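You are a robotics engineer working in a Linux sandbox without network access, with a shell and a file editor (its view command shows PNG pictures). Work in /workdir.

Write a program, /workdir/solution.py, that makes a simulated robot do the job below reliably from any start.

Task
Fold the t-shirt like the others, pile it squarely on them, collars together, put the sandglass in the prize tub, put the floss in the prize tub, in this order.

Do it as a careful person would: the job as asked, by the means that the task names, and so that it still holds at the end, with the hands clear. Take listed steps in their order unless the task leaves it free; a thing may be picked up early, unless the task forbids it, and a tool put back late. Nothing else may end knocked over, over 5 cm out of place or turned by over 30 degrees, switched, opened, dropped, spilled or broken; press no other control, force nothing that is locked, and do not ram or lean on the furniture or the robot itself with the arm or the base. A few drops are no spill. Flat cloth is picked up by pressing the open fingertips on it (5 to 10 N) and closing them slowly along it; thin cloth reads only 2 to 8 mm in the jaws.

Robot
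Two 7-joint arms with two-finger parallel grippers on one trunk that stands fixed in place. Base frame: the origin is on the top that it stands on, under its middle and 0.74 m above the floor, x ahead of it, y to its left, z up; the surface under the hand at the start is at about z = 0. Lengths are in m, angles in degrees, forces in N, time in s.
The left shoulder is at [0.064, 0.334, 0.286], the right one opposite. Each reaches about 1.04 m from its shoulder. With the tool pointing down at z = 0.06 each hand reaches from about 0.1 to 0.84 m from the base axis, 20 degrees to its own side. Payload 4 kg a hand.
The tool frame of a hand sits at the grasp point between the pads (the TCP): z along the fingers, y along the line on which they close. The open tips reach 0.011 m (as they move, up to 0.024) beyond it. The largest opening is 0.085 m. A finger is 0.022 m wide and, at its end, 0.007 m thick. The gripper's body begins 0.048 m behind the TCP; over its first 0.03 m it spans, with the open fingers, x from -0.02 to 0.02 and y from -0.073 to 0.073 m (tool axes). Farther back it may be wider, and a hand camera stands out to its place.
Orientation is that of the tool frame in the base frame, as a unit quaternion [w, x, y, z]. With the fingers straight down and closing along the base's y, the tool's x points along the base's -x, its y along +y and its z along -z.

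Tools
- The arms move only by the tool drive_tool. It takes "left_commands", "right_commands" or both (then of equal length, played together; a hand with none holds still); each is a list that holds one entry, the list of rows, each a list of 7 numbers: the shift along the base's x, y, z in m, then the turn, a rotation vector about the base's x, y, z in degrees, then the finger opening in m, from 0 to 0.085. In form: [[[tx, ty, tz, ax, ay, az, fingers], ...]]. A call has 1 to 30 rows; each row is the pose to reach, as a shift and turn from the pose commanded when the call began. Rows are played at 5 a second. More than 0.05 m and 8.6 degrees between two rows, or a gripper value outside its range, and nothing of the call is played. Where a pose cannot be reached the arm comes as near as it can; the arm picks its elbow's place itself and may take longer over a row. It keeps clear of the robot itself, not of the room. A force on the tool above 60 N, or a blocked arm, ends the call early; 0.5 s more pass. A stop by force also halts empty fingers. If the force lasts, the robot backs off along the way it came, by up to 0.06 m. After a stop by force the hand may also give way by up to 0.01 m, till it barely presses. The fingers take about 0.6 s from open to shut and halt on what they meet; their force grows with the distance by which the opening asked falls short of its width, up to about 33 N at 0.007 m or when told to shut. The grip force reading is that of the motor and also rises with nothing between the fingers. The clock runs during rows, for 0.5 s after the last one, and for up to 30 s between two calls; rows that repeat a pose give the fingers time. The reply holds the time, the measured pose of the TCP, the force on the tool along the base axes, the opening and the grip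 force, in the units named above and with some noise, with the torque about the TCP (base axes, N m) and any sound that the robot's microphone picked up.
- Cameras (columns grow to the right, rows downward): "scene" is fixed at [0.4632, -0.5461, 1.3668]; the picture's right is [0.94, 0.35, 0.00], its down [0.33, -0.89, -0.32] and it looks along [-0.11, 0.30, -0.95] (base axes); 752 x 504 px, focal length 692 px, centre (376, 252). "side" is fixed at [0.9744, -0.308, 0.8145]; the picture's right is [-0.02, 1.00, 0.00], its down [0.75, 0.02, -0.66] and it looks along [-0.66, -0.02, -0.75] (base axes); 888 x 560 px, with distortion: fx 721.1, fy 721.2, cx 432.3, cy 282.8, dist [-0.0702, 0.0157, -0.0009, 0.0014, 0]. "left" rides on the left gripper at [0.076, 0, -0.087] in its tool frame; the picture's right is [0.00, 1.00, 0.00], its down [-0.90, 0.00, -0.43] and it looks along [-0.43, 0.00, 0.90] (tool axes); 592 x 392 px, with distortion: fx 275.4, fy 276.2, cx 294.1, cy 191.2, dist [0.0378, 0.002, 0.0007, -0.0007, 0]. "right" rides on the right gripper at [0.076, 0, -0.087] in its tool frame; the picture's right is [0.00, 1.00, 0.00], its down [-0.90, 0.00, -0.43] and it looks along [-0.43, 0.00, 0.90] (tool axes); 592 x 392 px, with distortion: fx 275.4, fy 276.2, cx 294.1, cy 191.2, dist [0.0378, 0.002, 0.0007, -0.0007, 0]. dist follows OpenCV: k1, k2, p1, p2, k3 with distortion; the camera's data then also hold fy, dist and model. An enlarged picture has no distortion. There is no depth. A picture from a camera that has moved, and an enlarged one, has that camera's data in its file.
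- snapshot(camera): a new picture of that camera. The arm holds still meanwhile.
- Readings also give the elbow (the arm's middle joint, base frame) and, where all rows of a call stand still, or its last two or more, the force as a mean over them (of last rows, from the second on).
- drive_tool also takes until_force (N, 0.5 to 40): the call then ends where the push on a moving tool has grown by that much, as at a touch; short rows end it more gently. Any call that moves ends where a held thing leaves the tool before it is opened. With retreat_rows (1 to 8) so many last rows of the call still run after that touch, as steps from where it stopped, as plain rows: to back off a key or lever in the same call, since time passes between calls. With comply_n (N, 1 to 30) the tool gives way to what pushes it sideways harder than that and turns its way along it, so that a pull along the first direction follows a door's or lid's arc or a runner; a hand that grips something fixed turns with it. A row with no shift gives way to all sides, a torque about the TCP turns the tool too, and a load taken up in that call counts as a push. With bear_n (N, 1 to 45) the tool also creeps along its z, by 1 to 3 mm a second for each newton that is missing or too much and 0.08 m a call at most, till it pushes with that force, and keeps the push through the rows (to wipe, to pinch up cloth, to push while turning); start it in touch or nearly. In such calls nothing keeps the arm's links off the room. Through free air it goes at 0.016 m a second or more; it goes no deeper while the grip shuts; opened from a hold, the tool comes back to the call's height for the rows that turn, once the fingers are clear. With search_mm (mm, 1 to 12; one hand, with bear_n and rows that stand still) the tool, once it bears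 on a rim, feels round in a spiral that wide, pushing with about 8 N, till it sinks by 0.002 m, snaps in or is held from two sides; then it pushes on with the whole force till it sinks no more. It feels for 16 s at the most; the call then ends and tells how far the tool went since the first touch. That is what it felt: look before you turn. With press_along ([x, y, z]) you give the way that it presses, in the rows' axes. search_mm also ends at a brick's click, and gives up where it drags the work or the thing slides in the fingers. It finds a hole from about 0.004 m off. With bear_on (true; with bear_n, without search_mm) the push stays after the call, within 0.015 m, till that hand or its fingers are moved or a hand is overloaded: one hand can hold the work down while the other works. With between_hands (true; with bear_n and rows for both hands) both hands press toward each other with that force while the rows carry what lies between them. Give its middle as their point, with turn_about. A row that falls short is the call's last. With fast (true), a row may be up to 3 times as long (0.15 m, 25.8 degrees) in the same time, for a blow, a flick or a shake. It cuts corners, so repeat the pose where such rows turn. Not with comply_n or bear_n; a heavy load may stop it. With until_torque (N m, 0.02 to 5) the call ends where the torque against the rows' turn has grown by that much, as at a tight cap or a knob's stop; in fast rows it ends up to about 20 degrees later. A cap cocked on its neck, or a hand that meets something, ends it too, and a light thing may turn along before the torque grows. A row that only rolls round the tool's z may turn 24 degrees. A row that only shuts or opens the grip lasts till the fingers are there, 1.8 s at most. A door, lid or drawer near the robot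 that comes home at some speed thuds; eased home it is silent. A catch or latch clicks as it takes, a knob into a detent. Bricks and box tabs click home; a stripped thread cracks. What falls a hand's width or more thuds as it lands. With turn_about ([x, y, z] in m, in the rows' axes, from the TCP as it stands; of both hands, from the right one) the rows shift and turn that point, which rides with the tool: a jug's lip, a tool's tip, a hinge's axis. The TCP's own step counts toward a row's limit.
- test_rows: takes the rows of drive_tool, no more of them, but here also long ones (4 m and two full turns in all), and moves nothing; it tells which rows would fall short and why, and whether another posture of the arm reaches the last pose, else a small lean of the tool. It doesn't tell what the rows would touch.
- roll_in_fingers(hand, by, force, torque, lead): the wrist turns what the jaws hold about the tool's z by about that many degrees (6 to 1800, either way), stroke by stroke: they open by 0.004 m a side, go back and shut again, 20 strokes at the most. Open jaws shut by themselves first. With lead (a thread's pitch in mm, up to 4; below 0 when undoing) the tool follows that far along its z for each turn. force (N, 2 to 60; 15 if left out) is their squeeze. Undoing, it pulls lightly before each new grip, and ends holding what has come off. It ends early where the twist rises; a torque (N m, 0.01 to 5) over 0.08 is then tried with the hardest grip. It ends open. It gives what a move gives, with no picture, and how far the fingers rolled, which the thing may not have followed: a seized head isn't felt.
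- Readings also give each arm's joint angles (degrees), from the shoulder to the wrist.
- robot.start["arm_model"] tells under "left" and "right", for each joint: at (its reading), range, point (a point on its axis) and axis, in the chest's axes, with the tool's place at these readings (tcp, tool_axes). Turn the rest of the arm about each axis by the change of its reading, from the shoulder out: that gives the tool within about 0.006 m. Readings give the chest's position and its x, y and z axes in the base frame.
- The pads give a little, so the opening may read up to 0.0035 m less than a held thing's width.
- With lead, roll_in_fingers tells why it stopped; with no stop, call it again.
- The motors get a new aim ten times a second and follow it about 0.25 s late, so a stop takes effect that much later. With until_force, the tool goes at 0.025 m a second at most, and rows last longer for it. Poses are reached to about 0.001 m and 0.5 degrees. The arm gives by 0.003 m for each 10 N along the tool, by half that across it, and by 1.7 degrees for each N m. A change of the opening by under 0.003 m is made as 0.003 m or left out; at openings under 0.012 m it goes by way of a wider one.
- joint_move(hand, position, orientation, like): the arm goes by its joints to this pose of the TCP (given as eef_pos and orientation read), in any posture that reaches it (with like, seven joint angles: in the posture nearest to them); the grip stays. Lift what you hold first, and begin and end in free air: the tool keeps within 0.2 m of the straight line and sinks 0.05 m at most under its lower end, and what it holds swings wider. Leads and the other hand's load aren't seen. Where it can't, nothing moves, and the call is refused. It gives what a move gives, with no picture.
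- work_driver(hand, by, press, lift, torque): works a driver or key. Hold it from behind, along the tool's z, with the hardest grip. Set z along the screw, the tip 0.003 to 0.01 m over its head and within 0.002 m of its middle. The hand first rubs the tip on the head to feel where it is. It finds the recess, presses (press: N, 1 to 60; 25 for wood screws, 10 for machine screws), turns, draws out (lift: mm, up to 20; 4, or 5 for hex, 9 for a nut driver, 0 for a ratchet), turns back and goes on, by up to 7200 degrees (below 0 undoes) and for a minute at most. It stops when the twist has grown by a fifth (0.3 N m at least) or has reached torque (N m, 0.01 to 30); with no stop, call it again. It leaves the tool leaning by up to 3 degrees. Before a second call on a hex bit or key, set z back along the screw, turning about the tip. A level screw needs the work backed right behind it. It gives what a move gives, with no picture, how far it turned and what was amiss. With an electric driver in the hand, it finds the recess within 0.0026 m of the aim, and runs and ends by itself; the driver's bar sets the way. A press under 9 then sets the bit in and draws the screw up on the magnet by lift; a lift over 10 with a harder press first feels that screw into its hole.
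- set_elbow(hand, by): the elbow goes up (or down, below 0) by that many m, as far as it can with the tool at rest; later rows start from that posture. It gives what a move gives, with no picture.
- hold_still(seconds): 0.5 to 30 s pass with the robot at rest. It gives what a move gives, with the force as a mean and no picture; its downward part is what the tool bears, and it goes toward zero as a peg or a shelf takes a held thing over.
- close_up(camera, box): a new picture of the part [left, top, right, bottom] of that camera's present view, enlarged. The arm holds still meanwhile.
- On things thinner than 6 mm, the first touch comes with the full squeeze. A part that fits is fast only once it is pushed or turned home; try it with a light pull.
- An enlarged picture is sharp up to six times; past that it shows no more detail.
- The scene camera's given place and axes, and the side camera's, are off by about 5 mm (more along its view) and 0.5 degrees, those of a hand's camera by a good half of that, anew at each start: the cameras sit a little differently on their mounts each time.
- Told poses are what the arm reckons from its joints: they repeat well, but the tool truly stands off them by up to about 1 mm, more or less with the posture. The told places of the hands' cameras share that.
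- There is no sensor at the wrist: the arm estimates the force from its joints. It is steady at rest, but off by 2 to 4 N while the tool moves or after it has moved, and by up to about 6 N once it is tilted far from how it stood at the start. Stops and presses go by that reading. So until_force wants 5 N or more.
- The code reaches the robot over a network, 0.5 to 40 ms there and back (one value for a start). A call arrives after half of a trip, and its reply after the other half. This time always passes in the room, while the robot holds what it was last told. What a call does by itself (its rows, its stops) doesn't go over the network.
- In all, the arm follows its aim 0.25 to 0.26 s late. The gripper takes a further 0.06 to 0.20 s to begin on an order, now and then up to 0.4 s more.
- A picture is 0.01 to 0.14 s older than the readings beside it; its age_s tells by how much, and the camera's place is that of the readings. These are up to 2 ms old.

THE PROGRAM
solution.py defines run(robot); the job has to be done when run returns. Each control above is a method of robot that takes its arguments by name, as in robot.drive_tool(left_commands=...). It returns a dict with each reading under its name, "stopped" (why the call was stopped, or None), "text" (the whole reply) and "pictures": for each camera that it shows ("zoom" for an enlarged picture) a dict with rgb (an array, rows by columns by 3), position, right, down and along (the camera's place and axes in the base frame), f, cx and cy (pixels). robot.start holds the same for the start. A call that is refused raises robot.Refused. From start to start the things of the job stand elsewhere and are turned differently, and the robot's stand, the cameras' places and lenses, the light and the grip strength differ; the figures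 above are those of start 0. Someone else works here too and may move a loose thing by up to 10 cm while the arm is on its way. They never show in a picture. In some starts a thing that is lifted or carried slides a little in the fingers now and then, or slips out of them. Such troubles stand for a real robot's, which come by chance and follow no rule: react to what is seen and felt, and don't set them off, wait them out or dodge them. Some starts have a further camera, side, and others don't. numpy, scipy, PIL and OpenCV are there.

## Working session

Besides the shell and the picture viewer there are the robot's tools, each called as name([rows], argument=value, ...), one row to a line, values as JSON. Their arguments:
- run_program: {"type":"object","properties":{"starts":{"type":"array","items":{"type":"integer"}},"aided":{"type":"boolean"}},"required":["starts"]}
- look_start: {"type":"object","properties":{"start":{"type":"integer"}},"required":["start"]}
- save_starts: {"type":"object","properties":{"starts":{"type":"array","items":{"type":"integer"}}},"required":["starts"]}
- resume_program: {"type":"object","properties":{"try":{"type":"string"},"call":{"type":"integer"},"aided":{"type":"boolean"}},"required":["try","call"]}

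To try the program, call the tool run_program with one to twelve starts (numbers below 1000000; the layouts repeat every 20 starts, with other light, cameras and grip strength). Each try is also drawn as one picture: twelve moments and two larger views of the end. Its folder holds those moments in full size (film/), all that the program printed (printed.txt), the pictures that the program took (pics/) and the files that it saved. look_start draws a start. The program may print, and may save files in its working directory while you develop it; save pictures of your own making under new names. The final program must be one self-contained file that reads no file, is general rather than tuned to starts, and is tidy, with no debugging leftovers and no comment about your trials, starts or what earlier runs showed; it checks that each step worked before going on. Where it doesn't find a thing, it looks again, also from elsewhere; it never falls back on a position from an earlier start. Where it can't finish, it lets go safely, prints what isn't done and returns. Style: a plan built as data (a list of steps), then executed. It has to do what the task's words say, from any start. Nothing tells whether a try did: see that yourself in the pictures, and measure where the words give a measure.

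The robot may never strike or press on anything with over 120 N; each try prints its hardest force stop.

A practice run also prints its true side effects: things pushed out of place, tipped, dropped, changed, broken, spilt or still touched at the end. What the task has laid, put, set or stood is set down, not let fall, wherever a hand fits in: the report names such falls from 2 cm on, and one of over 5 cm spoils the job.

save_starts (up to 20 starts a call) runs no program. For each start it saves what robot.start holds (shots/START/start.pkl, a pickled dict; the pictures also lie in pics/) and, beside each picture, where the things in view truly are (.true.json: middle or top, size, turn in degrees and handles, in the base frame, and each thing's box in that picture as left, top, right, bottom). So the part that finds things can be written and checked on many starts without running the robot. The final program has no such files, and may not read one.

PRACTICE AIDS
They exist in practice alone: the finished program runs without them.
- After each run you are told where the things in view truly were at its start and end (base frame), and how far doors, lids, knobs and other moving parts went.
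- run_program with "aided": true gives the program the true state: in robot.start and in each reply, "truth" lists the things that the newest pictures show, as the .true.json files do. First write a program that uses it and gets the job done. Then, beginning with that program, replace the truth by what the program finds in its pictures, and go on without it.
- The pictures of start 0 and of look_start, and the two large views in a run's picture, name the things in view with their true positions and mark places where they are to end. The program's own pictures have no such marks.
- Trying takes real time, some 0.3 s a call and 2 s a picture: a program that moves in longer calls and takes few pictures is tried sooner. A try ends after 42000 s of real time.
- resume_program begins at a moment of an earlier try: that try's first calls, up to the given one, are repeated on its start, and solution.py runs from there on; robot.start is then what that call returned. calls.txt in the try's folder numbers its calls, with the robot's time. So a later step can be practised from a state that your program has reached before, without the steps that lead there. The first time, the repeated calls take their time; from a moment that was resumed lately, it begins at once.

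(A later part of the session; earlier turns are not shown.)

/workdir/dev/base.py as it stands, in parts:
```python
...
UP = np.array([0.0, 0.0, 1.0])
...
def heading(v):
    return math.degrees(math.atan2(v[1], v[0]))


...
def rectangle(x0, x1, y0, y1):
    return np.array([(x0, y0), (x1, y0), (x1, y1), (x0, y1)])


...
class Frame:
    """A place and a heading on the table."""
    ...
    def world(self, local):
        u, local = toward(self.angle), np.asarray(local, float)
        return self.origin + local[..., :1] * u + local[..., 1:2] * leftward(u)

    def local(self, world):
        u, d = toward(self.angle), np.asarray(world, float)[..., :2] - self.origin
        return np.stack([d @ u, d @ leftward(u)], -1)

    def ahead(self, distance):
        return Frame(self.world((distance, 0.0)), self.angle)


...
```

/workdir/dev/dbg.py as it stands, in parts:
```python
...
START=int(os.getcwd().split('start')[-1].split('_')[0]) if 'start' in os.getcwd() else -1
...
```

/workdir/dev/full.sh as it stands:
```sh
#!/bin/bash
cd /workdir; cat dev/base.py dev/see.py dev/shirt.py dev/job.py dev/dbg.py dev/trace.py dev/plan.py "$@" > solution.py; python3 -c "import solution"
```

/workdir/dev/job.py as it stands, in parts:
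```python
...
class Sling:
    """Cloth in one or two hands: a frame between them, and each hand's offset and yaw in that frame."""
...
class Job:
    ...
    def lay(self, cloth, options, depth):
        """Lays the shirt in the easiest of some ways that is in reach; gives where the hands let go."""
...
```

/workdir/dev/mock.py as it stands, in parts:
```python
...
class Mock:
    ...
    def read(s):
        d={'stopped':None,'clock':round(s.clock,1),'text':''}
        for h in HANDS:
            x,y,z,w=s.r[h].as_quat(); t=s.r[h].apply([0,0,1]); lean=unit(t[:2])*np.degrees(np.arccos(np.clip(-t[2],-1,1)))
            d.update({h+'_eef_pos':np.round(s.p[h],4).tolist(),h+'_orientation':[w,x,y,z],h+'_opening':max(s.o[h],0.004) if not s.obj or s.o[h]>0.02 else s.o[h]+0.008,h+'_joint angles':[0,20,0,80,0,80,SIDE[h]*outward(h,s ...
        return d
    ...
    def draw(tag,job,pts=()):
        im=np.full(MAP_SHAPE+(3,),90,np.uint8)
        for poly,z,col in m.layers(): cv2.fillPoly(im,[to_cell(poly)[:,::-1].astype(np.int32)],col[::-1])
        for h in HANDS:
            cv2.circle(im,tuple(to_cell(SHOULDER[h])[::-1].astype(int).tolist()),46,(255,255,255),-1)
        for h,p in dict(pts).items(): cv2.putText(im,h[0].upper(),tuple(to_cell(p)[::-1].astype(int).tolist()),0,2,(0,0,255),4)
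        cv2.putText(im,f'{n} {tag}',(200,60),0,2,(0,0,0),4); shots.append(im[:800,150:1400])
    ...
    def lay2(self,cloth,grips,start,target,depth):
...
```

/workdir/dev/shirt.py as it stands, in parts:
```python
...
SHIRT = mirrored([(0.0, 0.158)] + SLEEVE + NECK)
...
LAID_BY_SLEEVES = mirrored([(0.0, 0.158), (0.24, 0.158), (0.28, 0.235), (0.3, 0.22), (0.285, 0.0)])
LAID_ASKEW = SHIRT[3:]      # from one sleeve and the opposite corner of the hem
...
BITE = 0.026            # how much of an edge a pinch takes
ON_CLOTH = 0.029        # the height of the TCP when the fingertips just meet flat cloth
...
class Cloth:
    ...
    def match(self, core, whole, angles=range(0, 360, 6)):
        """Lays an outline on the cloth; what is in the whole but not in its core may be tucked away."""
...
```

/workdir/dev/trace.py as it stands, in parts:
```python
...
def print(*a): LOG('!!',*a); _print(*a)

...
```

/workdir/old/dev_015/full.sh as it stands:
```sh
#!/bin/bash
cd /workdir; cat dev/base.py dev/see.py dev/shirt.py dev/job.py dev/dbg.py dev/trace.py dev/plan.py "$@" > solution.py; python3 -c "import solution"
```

```bash
cd /workdir && cat dev/mock.py dev/brief.py dev/states.py dev/pk.py dev/piles.py dev/cls.py; ls runs/015_start62 runs/015_start62/pics | head -80
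```

```text
import sys,os,json,pickle,glob,time
sys.path.insert(0,'/workdir'); sys.path.insert(0,'/workdir/dev')
os.makedirs('/tmp/900_start0',exist_ok=True); os.chdir('/tmp/900_start0')
import numpy as np,cv2
from scipy.spatial.transform import Rotation as R
import solution as S
from solution import *
from mont import mont
class Mock:
    class Refused(Exception): pass
    def __init__(s,n):
        s.T={t['name']:t for t in json.load(open(f'/workdir/runs/007_start{n}/truth1.json')) if 'centre' in t}
        s.edge={20:.679,21:.724,22:.726,23:.678,25:.632,27:.673,30:.731,32:.633,33:.747,34:.731,37:.73,39:.73}[n]
        s.p={'left':np.array([0.456,-0.058,0.37]),'right':np.array([0.43,-0.6,0.28])}; s.r={h:R.from_quat([0,1,0,0]) for h in HANDS}; s.o={h:0.085 for h in HANDS}
        s.c=np.array(s.T['orange t-shirt']['centre'][:2])+0.1*toward(np.arange(0,360,30))*np.array([1.3]+[1]*11)[:,None]; s.tooth=None; s.clock=0; s.worst=[]; s.obj=False
        s.start=s.read()
    def read(s):
        d={'stopped':None,'clock':round(s.clock,1),'text':''}
        for h in HANDS:
            x,y,z,w=s.r[h].as_quat(); t=s.r[h].apply([0,0,1]); lean=unit(t[:2])*np.degrees(np.arccos(np.clip(-t[2],-1,1)))
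            d.update({h+'_eef_pos':np.round(s.p[h],4).tolist(),h+'_orientation':[w,x,y,z],h+'_opening':max(s.o[h],0.004) if not s.obj or s.o[h]>0.02 else s.o[h]+0.008,h+'_joint angles':[0,20,0,80,0,80,SIDE[h]*outward(h,s.p[h])],h+'_elbow':skeleton(h,s.p[h],lean)[0].tolist()})
        return d
    def drive_tool(s,left_commands=None,right_commands=None,fast=False,**k):
        for h,c in (('left',left_commands),('right',right_commands)):
            if c is None: continue
            rows=np.array(c[0]); assert len(rows)<=30 and np.isfinite(rows).all(), rows
            prev=np.zeros(7)
            for row in rows:
                assert norm(row[:3]-prev[:3])<=(0.15 if fast else 0.05),row
                assert np.degrees((R.from_rotvec(row[3:6],degrees=True)*R.from_rotvec(prev[3:6],degrees=True).inv()).magnitude())<=(25.8 if fast else 8.6)
                assert 0<=row[6]<=0.085; prev=row
                t=(R.from_rotvec(row[3:6],degrees=True)*s.r[h]).apply([0,0,1]); lean=unit(t[:2])*np.degrees(np.arccos(np.clip(-t[2],-1,1)))
                s.worst.append((round(float(strain(h,s.p[h]+row[:3],lean)),3),h,np.round(s.p[h]+row[:3],2).tolist(),round(float(norm(lean))),s.stage))
            s.p[h]=s.p[h]+rows[-1,:3]; s.r[h]=R.from_rotvec(rows[-1,3:6],degrees=True)*s.r[h]; s.o[h]=rows[-1,6]; n=len(rows)
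        s.clock+=0.2*n+0.5
        return s.read()
    stage=''
    def layers(s):
        def box(t,k=1): return Frame(np.array(t['centre'][:2]),t['yaw']).world(rectangle(-t['size'][0]/2,t['size'][0]/2,-t['size'][1]/2,t['size'][1]/2)*k)
        T=s.T; p=T['folded orange t-shirt']; F=Frame(np.array(p['centre'][:2]),p['yaw']-90)
        L=[(rectangle(0,s.edge,-0.7,0.7),0,(130,150,160)),(box(p),0.052,(180,115,55)),(F.world(rectangle(0,0.09,-0.04,0.04)),0.052,(230,230,230)),(box(T['prize tub']),0.037,(80,150,95)),
           (np.array(T['sandglass']['centre'][:2])+0.0135*toward(np.arange(0,360,20)),0.076,(135,103,180)),(box(T['floss']),0.048,(65,120,190))]
        if s.c is not None: L.append((s.c,0.005,(180,115,55)))
        if s.tooth is not None: L.append((s.tooth,0.005,(230,230,230)))
        return L
    def close_up(s,camera,box):
        r=s.r[camera]; k=592/(box[2]-box[0])
        c=dict(position=s.p[camera]+r.apply(CAMERA_ON_TOOL),right=r.apply([0,1,0]),down=r.apply([-.903,0,-.429]),along=r.apply([-.429,0,.903]),f=275.4*k,cx=(294-box[0])*k,cy=(191-box[1])*k)
        im=np.full((int((box[3]-box[1])*k),592,3),(150,148,135),np.uint8)
        from vis import project
        for poly,z,col in s.layers():
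            uv=project(c,at(outline_points(poly,0.02) if z==0 else poly,z)); uv=uv[np.isfinite(uv).all(1)]
            if len(uv)>2: cv2.fillPoly(im,[np.clip(uv*16,-1e6,1e6).astype(np.int32)],col,cv2.LINE_AA,4)
        c['rgb']=im; return {'pictures':{'zoom':c}}
def go(n,face):
    m=Mock(n); shots=[]
    def draw(tag,job,pts=()):
        im=np.full(MAP_SHAPE+(3,),90,np.uint8)
        for poly,z,col in m.layers(): cv2.fillPoly(im,[to_cell(poly)[:,::-1].astype(np.int32)],col[::-1])
        for h in HANDS:
            cv2.circle(im,tuple(to_cell(SHOULDER[h])[::-1].astype(int).tolist()),46,(255,255,255),-1)
        for h,p in dict(pts).items(): cv2.putText(im,h[0].upper(),tuple(to_cell(p)[::-1].astype(int).tolist()),0,2,(0,0,255),4)
        cv2.putText(im,f'{n} {tag}',(200,60),0,2,(0,0,0),4); shots.append(im[:800,150:1400])
    lay=Job.lay; fo=Job.fold_over; cnt=[0]; pit=Job.touch_down; pu=Job.check_pile; gr=Job.grasp
    def lay2(self,cloth,grips,start,target,depth):
        m.stage='lay%d'%cnt[0]; r=lay(self,cloth,grips,start,target,depth); m.tooth=None
        if cnt[0]==0: m.c=target.world([(-0.015,0),(0.3,0.08),(0.44,0.07),(0.47,0),(0.3,-0.08)])
        elif cnt[0]==1: m.c=target.world([(0,-0.24),(0.24,0.02),(0,0.24)])
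        elif cnt[0]==2:
            far=min(r,key=lambda h:norm(r[h]-target.origin)*0+(h!=keep[0])); a=r[far]; b=r[OTHER[far]]
            sg=np.sign(target.local(b)[1]); F=Frame(b,target.angle-sg*(90-16)); F=Frame(F.world((-0.012,sg*0.148)),F.angle); m.c=F.world(SHIRT); m.tooth=F.world(rectangle(0.24,0.33,-.04,.04)) if face else None
        else: F=target.ahead(-0.012); m.c=F.world(SHIRT); m.F=F
        if cnt[0]==0: keep.append(list(r)[0])
        cnt[0]+=1; draw('lay',self,r); return r
    keep=[]
    def fo2(self,*a):
        m.stage='fold'; fo(self,*a); done.append(1); m.c=m.F.world([folded(SHIRT,(-1,)),folded(SHIRT,(-1,1)),PACKET][len(done)-1])
        if len(done)==3: m.tooth=m.F.world(rectangle(0.09,0.18,-.04,.04)); m.stage='pile'
    done=[]
    def pu2(self): m.c=m.tooth=None; pu(self); m.obj=True; m.stage='prize'
    def gr2(self,name,hand): m.name=name; return gr(self,name,hand)
    def td(self,hand,z,step):
        if self.arms.laden[hand]: m.T[m.name]['centre'][:2]=m.p[hand][:2]
        return pit(self,hand,z,step)
    Job.lay,Job.fold_over,Job.check_pile,Job.touch_down,Job.grasp=lay2,fo2,pu2,td,gr2
    t=time.time()
    try: S.run(m)
    finally: Job.lay,Job.fold_over,Job.check_pile,Job.touch_down,Job.grasp=lay,fo,pu,pit,gr
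    w={}
    for x in sorted(m.worst): w[x[-1]]=x[:-1]
    print(n,'clock',round(m.clock),'cpu',round(time.time()-t),'lays',cnt[0],{k:v for k,v in w.items() if v[0]>0.02},'lean',max(x[3] for x in m.worst),'effort',round(float(effort(m.F,FOLD_STATIONS)),3))
    return (shots+[shots[0]*0]*5)[:5]
if __name__=='__main__':
    open('log.txt','w'); ims=[]
    for k,n in enumerate(map(int,sys.argv[1:])): ims+=go(n,k%2)
    mont(ims,'/workdir/v/m.png',5,340)
import sys,re
for d in sys.argv[1:]:
    print('==',d); out=[]; clk=0
    for l in open(d+'/log.txt'):
        m=re.search(r'clk ([\d.]+)',l)
        if m: clk=float(m.group(1))
        if l.startswith('  pic'): out.append('p'+l.split()[1])
        elif l.startswith('  <match'):
            v=re.findall(r'-?[\d.]+',l); out.append('[%s %s]'%(v[3],v[4]))
        elif l.startswith('>> lay_by'): out.append(l.split()[1][7:].upper()+('' if 'corners' not in l else ('2' if '0.32, 0.36' in l else '3'))+'@%d'%clk)
        elif l.startswith('>> fold_side') or l.startswith('>> fold_half') or l.startswith('>> pile_up') or l.startswith('>> put_in') or l.startswith('>> lay_aside'): out.append(l.split()[1].upper()+'@%d'%clk)
        elif l.startswith('!!'): out.append('!!'+l.split(':')[-1].strip()[:22]+'\n')
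        elif l.startswith('>> repose'): out.append('r')
        elif l.startswith('  SHORT'): out.append('s')
        elif l.startswith('  elbow'): out.append('e')
    print(' '.join(out))
# builds the loose-cloth states of runs into states/RUN_START_PIC.npz
import sys,glob,os,re,json; sys.path.insert(0,'/workdir/dev')
import numpy as np, cv2
exec(open('/workdir/dev/base.py').read()+open('/workdir/dev/see.py').read()+open('/workdir/dev/shirt.py').read())
from vis import load
os.makedirs('/workdir/states',exist_ok=True)
for d in sys.argv[1:]:
    fs=sorted(glob.glob(d+'/pics/*zoom.png')); gain={}; pics={}; run=[]; act='start'; pile=None; spreading=True
    for l in open(d+'/log.txt'):
        if l.startswith('  pic'):
            n,h=int(l.split()[1]),l.split()[2]; c=load(fs[n-1]); c={k:(np.array(v) if isinstance(v,list) else v) for k,v in c.items()}
            if h not in gain: gain[h]=110/table_colour(c['rgb'])
            c['rgb']=np.clip(c['rgb']*gain[h],0,255).astype(np.uint8); run.append((n,c))
        elif l.startswith('  pile'):
            v=[float(x) for x in re.findall(r'-?\d+\.\d+',l)]; pile=Pile(Frame(np.array(v[:2]),v[2]),*v[3:6]); run=[]
        elif l.startswith('  <survey'): run=[]; act='survey'; spreading=True
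        elif l.startswith('>> fold') or l.startswith('>> pile_up'): spreading=False
        elif l.startswith('>> lay_by'): act=l.split()[1][7:]+('' if 'corners' not in l else ('2' if '0.32, 0.36' in l else '3')); run=[]
        elif l.startswith('  <match') and run:
            if spreading:
                rgb,seen=top_view([c for _,c in run],0.005)
                b=blobs(orange(rgb)&seen&~pile.zone(0.01),0.01)
                if b: np.savez_compressed('/workdir/states/%s_%s_%03d_%s.npz'%(d.split('/')[-1][:3],d.split('start')[-1],run[-1][0],act),blob=b[0],rgb=rgb[::2,::2])
            run=[]
# usage: pk.py RUNDIR COLS WIDTH box n n n ...   (n = pic numbers of log.txt; a-b ranges)
import sys,glob; sys.path.insert(0,'/workdir/dev')
from ov import *
d=sys.argv[1]; fs=sorted(glob.glob(d+'/pics/*zoom.png'))
box=[float(v) for v in sys.argv[4].split(',')]
ns=[]
for a in sys.argv[5:]:
    if '-' in a: x,y=a.split('-'); ns+=range(int(x),int(y)+1)
    else: ns.append(int(a))
ims=[]
for n in ns:
    o=ov(fs[n-1],*box); cv2.putText(o,str(n),(10,60),0,1.5,(0,0,255),3); ims.append(o)
mont(ims,'/workdir/v/m.png',int(sys.argv[2]),int(sys.argv[3]))
# usage: piles.py RUNDIR... : packet before the carry, and the pile after it
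import sys,glob,re; sys.path.insert(0,'/workdir/dev')
from ov import *
ims=[]
for d in sys.argv[1:]:
    fs=sorted(glob.glob(d+'/pics/*zoom.png')); L=open(d+'/log.txt').read().split('\n')
    idx=[i for i,l in enumerate(L) if l.startswith('>> check_pile')]
    if not idx: continue
    i=idx[-1]
    after=next(int(l.split()[1]) for l in L[i:] if l.startswith('  pic'))
    before=after-1
    for n,z in ((before,0.015),(after,0.065)):
        c=load(fs[n-1]); x,y=c['position'][:2]
        o=ov(fs[n-1],x-0.16,x+0.16,y-0.16,y+0.16,z,0.0008); ims.append(o)
mont(ims[0::2]+ims[1::2],'/workdir/v/m.png',len(ims)//2,400)
import sys,glob,os,time; sys.path.insert(0,'/workdir/dev')
exec(open('/workdir/dev/base.py').read()+open('/workdir/dev/see.py').read()+open('/workdir/dev/shirt.py').read())
from mont import mont
SLEEVE=[(0.247, 0.158), (0.222, 0.184), (0.292, 0.243)]
TRI=np.vstack([mirrored(SLEEVE+NECK),[(0,-0.158)]])[2:]
SS=mirrored([(0,0.158),(0.24,0.158),(0.28,0.235),(0.3,0.22),(0.285,0)])
ims=[]
for f in sys.argv[1:]:
    d=np.load(f); c=Cloth(d['blob']); im=d['rgb'][:,:,::-1].copy(); txt=[]; best=None
    for name,core,whole in (('F',BODY,SHIRT),('S',SS,SS),('T',TRI,TRI),('T',TRI*(1,-1),TRI*(1,-1))):
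        m=c.match(core,whole,range(0,360,6)); T=painted(m.frame.world(whole)); K=painted(m.frame.world(core))
        iou=area_of(T&c.mask)/area_of(K|c.mask); txt.append('%s%.2f'%(name,iou))
        if best is None or iou>best[0]: best=iou,m,whole,name
    iou,m,whole,name=best
    cv2.polylines(im,[np.round(to_cell(m.frame.world(whole))[:,::-1]/2).astype(np.int32)],True,(255,0,0),1)
    U=np.vstack([np.linspace((0.12,-0.158),(0,-0.158),12),np.linspace((0,-0.158),(0,0.158),24),np.linspace((0,0.158),(0.12,0.158),12)])
    hem=max(norm(c.contour-p).min() for p in m.frame.world(U))
    im=im[40:380,200:550].copy()
    cv2.putText(im,os.path.basename(f)[4:-4]+' %s hem %.3f'%(name,hem),(2,14),0,0.5,(0,0,255),2); cv2.putText(im,' '.join(txt),(2,334),0,0.6,(0,255,255),2)
    ims.append(im)
mont(ims,'/workdir/v/m.png',8,250)
runs/015_start62:
calls.txt
film
film.png
log.txt
pics
printed.txt
solution.py

runs/015_start62/pics:
000_left.json
000_left.png
000_right.json
000_right.png
000_scene.json
000_scene.png
000_side.json
000_side.png
002_zoom.json
002_zoom.png
003_zoom.json
003_zoom.png
006_zoom.json
006_zoom.png
008_zoom.json
008_zoom.png
010_zoom.json
010_zoom.png
019_zoom.json
019_zoom.png
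028_zoom.json
028_zoom.png
038_zoom.json
038_zoom.png
047_zoom.json
047_zoom.png
058_zoom.json
058_zoom.png
067_zoom.json
067_zoom.png
076_zoom.json
076_zoom.png
078_zoom.json
078_zoom.png
087_zoom.json
087_zoom.png
096_zoom.json
096_zoom.png
107_zoom.json
107_zoom.png
108_zoom.json
108_zoom.png
110_zoom.json
110_zoom.png
120_zoom.json
120_zoom.png
128_zoom.json
128_zoom.png
131_zoom.json
131_zoom.png
140_zoom.json
140_zoom.png
143_zoom.json
143_zoom.png
152_zoom.json
152_zoom.png
160_zoom.json
160_zoom.png
168_zoom.json
168_zoom.png
178_zoom.json
178_zoom.png
180_zoom.json
180_zoom.png
188_zoom.json
188_zoom.png
196_zoom.json
196_zoom.png
204_zoom.json
204_zoom.png
```

```bash
cd /workdir && python3 - <<'E'
s=open('dev/mock.py').read()
s=s.replace("""    stage=''
""","""    stage=''
    def test_rows(s,left_commands=None,right_commands=None):
        for c in (left_commands,right_commands):
            if c is not None: assert len(c[0])<=30 and np.isfinite(np.array(c[0])).all()
        return {'text':'every row is in reach'}
""")
s=s.replace("""        s.clock+=0.2*n+0.5
        return s.read()""","""        s.clock+=0.2*n+0.5
        d=s.read()
        if k.get('until_force') and not s.obj and s.p['left'][2]<0.05:
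            s.p['left'][2]=0.076; d=s.read(); d['stopped']='force'
        return d""")
old=s[s.index("    def lay2("):s.index("    keep=[]")]
new='''    def lay2(self,cloth,options,depth):
        m.stage='lay%d'%cnt[0]; got=[]
        la=Sling.laying
        def la2(sl,centre,target,depth,z=ON_CLOTH): got.append((sl,target)); return la(sl,centre,target,depth,z)
        Sling.laying=la2
        try: r=lay(self,cloth,options,depth)
        finally: Sling.laying=la
        sl,target=got[-1]; m.tooth=None; r=dict(zip(sl.offset,r))
        if depth==0.49: m.c=target.world([(-0.015,0),(0.3,0.08),(0.44,0.07),(0.47,0),(0.3,-0.08)])
        elif depth==0.33 and cnt[0]==1:
            T=LAID_ASKEW; a,b=T[0]*0+(0.292,-0.243),np.array((0,0.158))
            mid=(a+b)/2; F=Frame(mid,heading(b-a)-90); L=F.local(T)
            if L.mean(0)[0]<0: L=-L
            m.c=target.world(L)
        elif depth==0.33: m.c=target.world((LAID_BY_SLEEVES-(0.292,0))*(-1,1))
        else:
            F=target.ahead(-BITE); m.c=F.world(SHIRT); m.F=F
            if face and not flips: m.tooth=F.world(rectangle(0.17,0.27,-.04,.04)); flips.append(1)
        cnt[0]+=1; draw('lay',self,r); return list(r.values())
    flips=[]
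'''
s=s.replace(old,new)
s=s.replace("return (shots+[shots[0]*0]*5)[:5]","return (shots+[shots[0]*0]*7)[:7]").replace("'/workdir/v/m.png',5,340","'/workdir/v/m.png',7,270")
open('dev/mock.py','w').write(s)
E
dev/full.sh && time python3 dev/mock.py 20 21 37 2>&1 | tail -30; grep -E "try|state|!!|laying" /tmp/900_start0/log.txt | cut -c1-200
```

```text
20 clock 173 cpu 15 lays 5 {'lay4': (0.029, 'right', [0.25, -0.09, 0.31], 4), 'pile': (0.045, 'left', [0.32, 0.38, 0.19], 10), 'lay1': (0.036, 'right', [0.33, -0.21, 0.28], 4), 'lay2': (0.036, 'right', [0.34, -0.19, 0.31], 5), 'lay3': (0.031, 'right', [0.31, -0.32, 0.46], 18)} lean 50 effort 0.0
21 clock 174 cpu 14 lays 5 {'lay4': (0.033, 'right', [0.51, 0.23, 0.16], 9), 'pile': (0.052, 'left', [0.36, 0.21, 0.48], 12), 'lay2': (0.036, 'left', [0.34, 0.19, 0.31], 5), 'lay1': (0.036, 'left', [0.34, 0.19, 0.31], 5), 'lay3': (0.023, 'right', [0.33, -0.29, 0.46], 15)} lean 64 effort 0.0
37 clock 173 cpu 15 lays 5 {'lay4': (0.038, 'left', [0.24, 0.08, 0.34], 6), 'fold': (0.035, 'left', [0.35, 0.15, 0.38], 8), 'pile': (0.084, 'left', [0.31, 0.21, 0.48], 12), 'lay3': (0.031, 'left', [0.31, 0.35, 0.46], 18), 'lay1': (0.046, 'left', [0.34, 0.22, 0.31], 5), 'lay2': (0.046, 'left', [0.34, 0.22, 0.31], 5), '': (0.023, 'left', [0.43, 0.32, 0.49], 12)} lean 70 effort 0.001
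  state cover 0.283 stray 0.000 hem 0.206 flat False up False
>> try tip
  laying [ 0.534 -0.062] 179 -> [ 0.59 -0.18] 140 {'right': ([0.0, 0.0], 0)}
  state cover 0.372 stray 0.005 hem 0.250 flat False up False
>> try ends
  laying [ 0.413 -0.036] 51 -> [ 0.305 -0.06 ] 0 {'right': ([-0.0, -0.225], 89), 'left': ([-0.0, 0.225], 70)}
  state cover 0.731 stray 0.000 hem 0.182 flat False up False
>> try sleeves
  laying [ 0.447 -0.111] -36 -> [ 0.305 -0.06 ] 0 {'left': ([-0.0, 0.225], 92), 'right': ([0.0, -0.225], 277)}
  state cover 0.757 stray 0.000 hem 0.001 flat False up False
>> try hem
  laying [ 0.571 -0.06 ] 0 -> [0.37  0.154] -80 {'right': ([-0.0, -0.14], 270), 'left': ([0.0, 0.14], 270)}
  state cover 1.000 stray 0.000 hem 0.002 flat True up False
>> try hem
  laying [0.369 0.154] -80 -> [ 0.226 -0.002] -5 {'left': ([0.0, 0.14], 270), 'right': ([-0.0, -0.14], 270)}
!! 20 clock 173 cpu 15 lays 5 {'lay4': (0.029, 'right', [0.25, -0.09, 0.31], 4), 'pile': (0.045, 'left', [0.32, 0.38, 0.19], 10), 'lay1': (0.036, 'right', [0.33, -0.21, 0.28], 4), 'lay2': (0.036, 'rig
  state cover 0.282 stray 0.000 hem 0.207 flat False up False
>> try tip
  laying [0.578 0.021] -180 -> [0.605 0.195] -140 {'left': ([0.0, 0.0], 360)}
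  state cover 0.372 stray 0.006 hem 0.243 flat False up False
>> try ends
  laying [0.432 0.046] -49 -> [0.305 0.06 ] 0 {'left': ([0.0, 0.225], 269), 'right': ([0.0, -0.225], 248)}
  state cover 0.731 stray 0.000 hem 0.182 flat False up False
>> try sleeves
  laying [0.447 0.009] -36 -> [0.305 0.06 ] 0 {'left': ([0.0, 0.224], 272), 'right': ([-0.0, -0.224], 277)}
  state cover 0.757 stray 0.000 hem 0.001 flat False up False
>> try hem
  laying [0.571 0.06 ] 0 -> [0.385 0.184] -80 {'right': ([-0.0, -0.14], 270), 'left': ([0.0, 0.14], 270)}
  state cover 1.000 stray 0.000 hem 0.002 flat True up True
>> try hem
  laying [0.384 0.184] 100 -> [0.271 0.03 ] 0 {'left': ([0.0, 0.14], 90), 'right': ([-0.0, -0.14], 90)}
!! 21 clock 174 cpu 14 lays 5 {'lay4': (0.033, 'right', [0.51, 0.23, 0.16], 9), 'pile': (0.052, 'left', [0.36, 0.21, 0.48], 12), 'lay2': (0.036, 'left', [0.34, 0.19, 0.31], 5), 'lay1': (0.036, 'left',
  state cover 0.282 stray 0.000 hem 0.207 flat False up False
>> try tip
  laying [0.582 0.067] -180 -> [0.62  0.285] -140 {'left': ([0.0, 0.0], 360)}
  state cover 0.374 stray 0.005 hem 0.246 flat False up False
>> try ends
  laying [0.447 0.136] -49 -> [0.305 0.09 ] 0 {'left': ([0.0, 0.225], 269), 'right': ([0.0, -0.225], 248)}
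  state cover 0.731 stray 0.000 hem 0.182 flat False up False
>> try sleeves
  laying [0.447 0.039] -36 -> [0.305 0.09 ] 0 {'left': ([-0.0, 0.225], 272), 'right': ([0.0, -0.225], 277)}
  state cover 0.757 stray 0.000 hem 0.001 flat False up False
>> try hem
  laying [0.571 0.09 ] 0 -> [ 0.37  -0.124] 80 {'right': ([0.0, -0.14], 90), 'left': ([0.0, 0.14], 90)}
  state cover 1.000 stray 0.000 hem 0.002 flat True up False
>> try hem
  laying [ 0.369 -0.124] 80 -> [ 0.21  -0.008] 15 {'left': ([-0.0, 0.14], 90), 'right': ([0.0, -0.14], 90)}
!! 37 clock 173 cpu 15 lays 5 {'lay4': (0.038, 'left', [0.24, 0.08, 0.34], 6), 'fold': (0.035, 'left', [0.35, 0.15, 0.38], 8), 'pile': (0.084, 'left', [0.31, 0.21, 0.48], 12), 'lay3': (0.031, 'left', 
real	0m45.111s
user	0m41.875s
sys	0m1.286s
```

```bash
cd /workdir && cat >> dev/trace.py <<'E'
QUARTER = 1 if START%2 else -1
E
cat > dev/brief.py <<'E'
import sys,re
for d in sys.argv[1:]:
    print('==',d); out=[]; clk=0; folding=False
    for l in open(d+'/log.txt'):
        m=re.search(r'clk ([\d.]+)',l)
        if m: clk=float(m.group(1))
        if l.startswith('  pic'): out.append('p'+l.split()[1])
        elif l.startswith('  <match') and folding:
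            v=re.findall(r'-?[\d.]+',l); out.append('[%s %s]'%(v[3],v[4]))
        elif l.startswith('  state'):
            v=l.split(); out.append('[%s %s h%s%s%s]'%(v[2],v[4],v[6],' FLAT'*(v[8]=='True'),' UP'*(v[10]=='True')))
        elif l.startswith('>> try'): out.append(l.split()[2].upper()+'@%d'%clk)
        elif l.startswith('>> survey'): folding=False
        elif re.match(r'>> (fold_side|fold_half|pile_up|put_in|lay_aside)',l): out.append(l.split()[1].upper()+'@%d'%clk); folding=True
        elif l.startswith('!!'): out.append('!!'+l.split(':')[-1].strip()[:30]+'\n')
        elif l.startswith('>> repose'): out.append('r')
        elif l.startswith('  SHORT'): out.append('s')
        elif l.startswith('  UNREACH'): out.append('U')
        elif l.startswith('  elbow'): out.append('e')
    print(' '.join(out),'END@%d'%clk)
E
dev/full.sh
```

```text
(no output)
```

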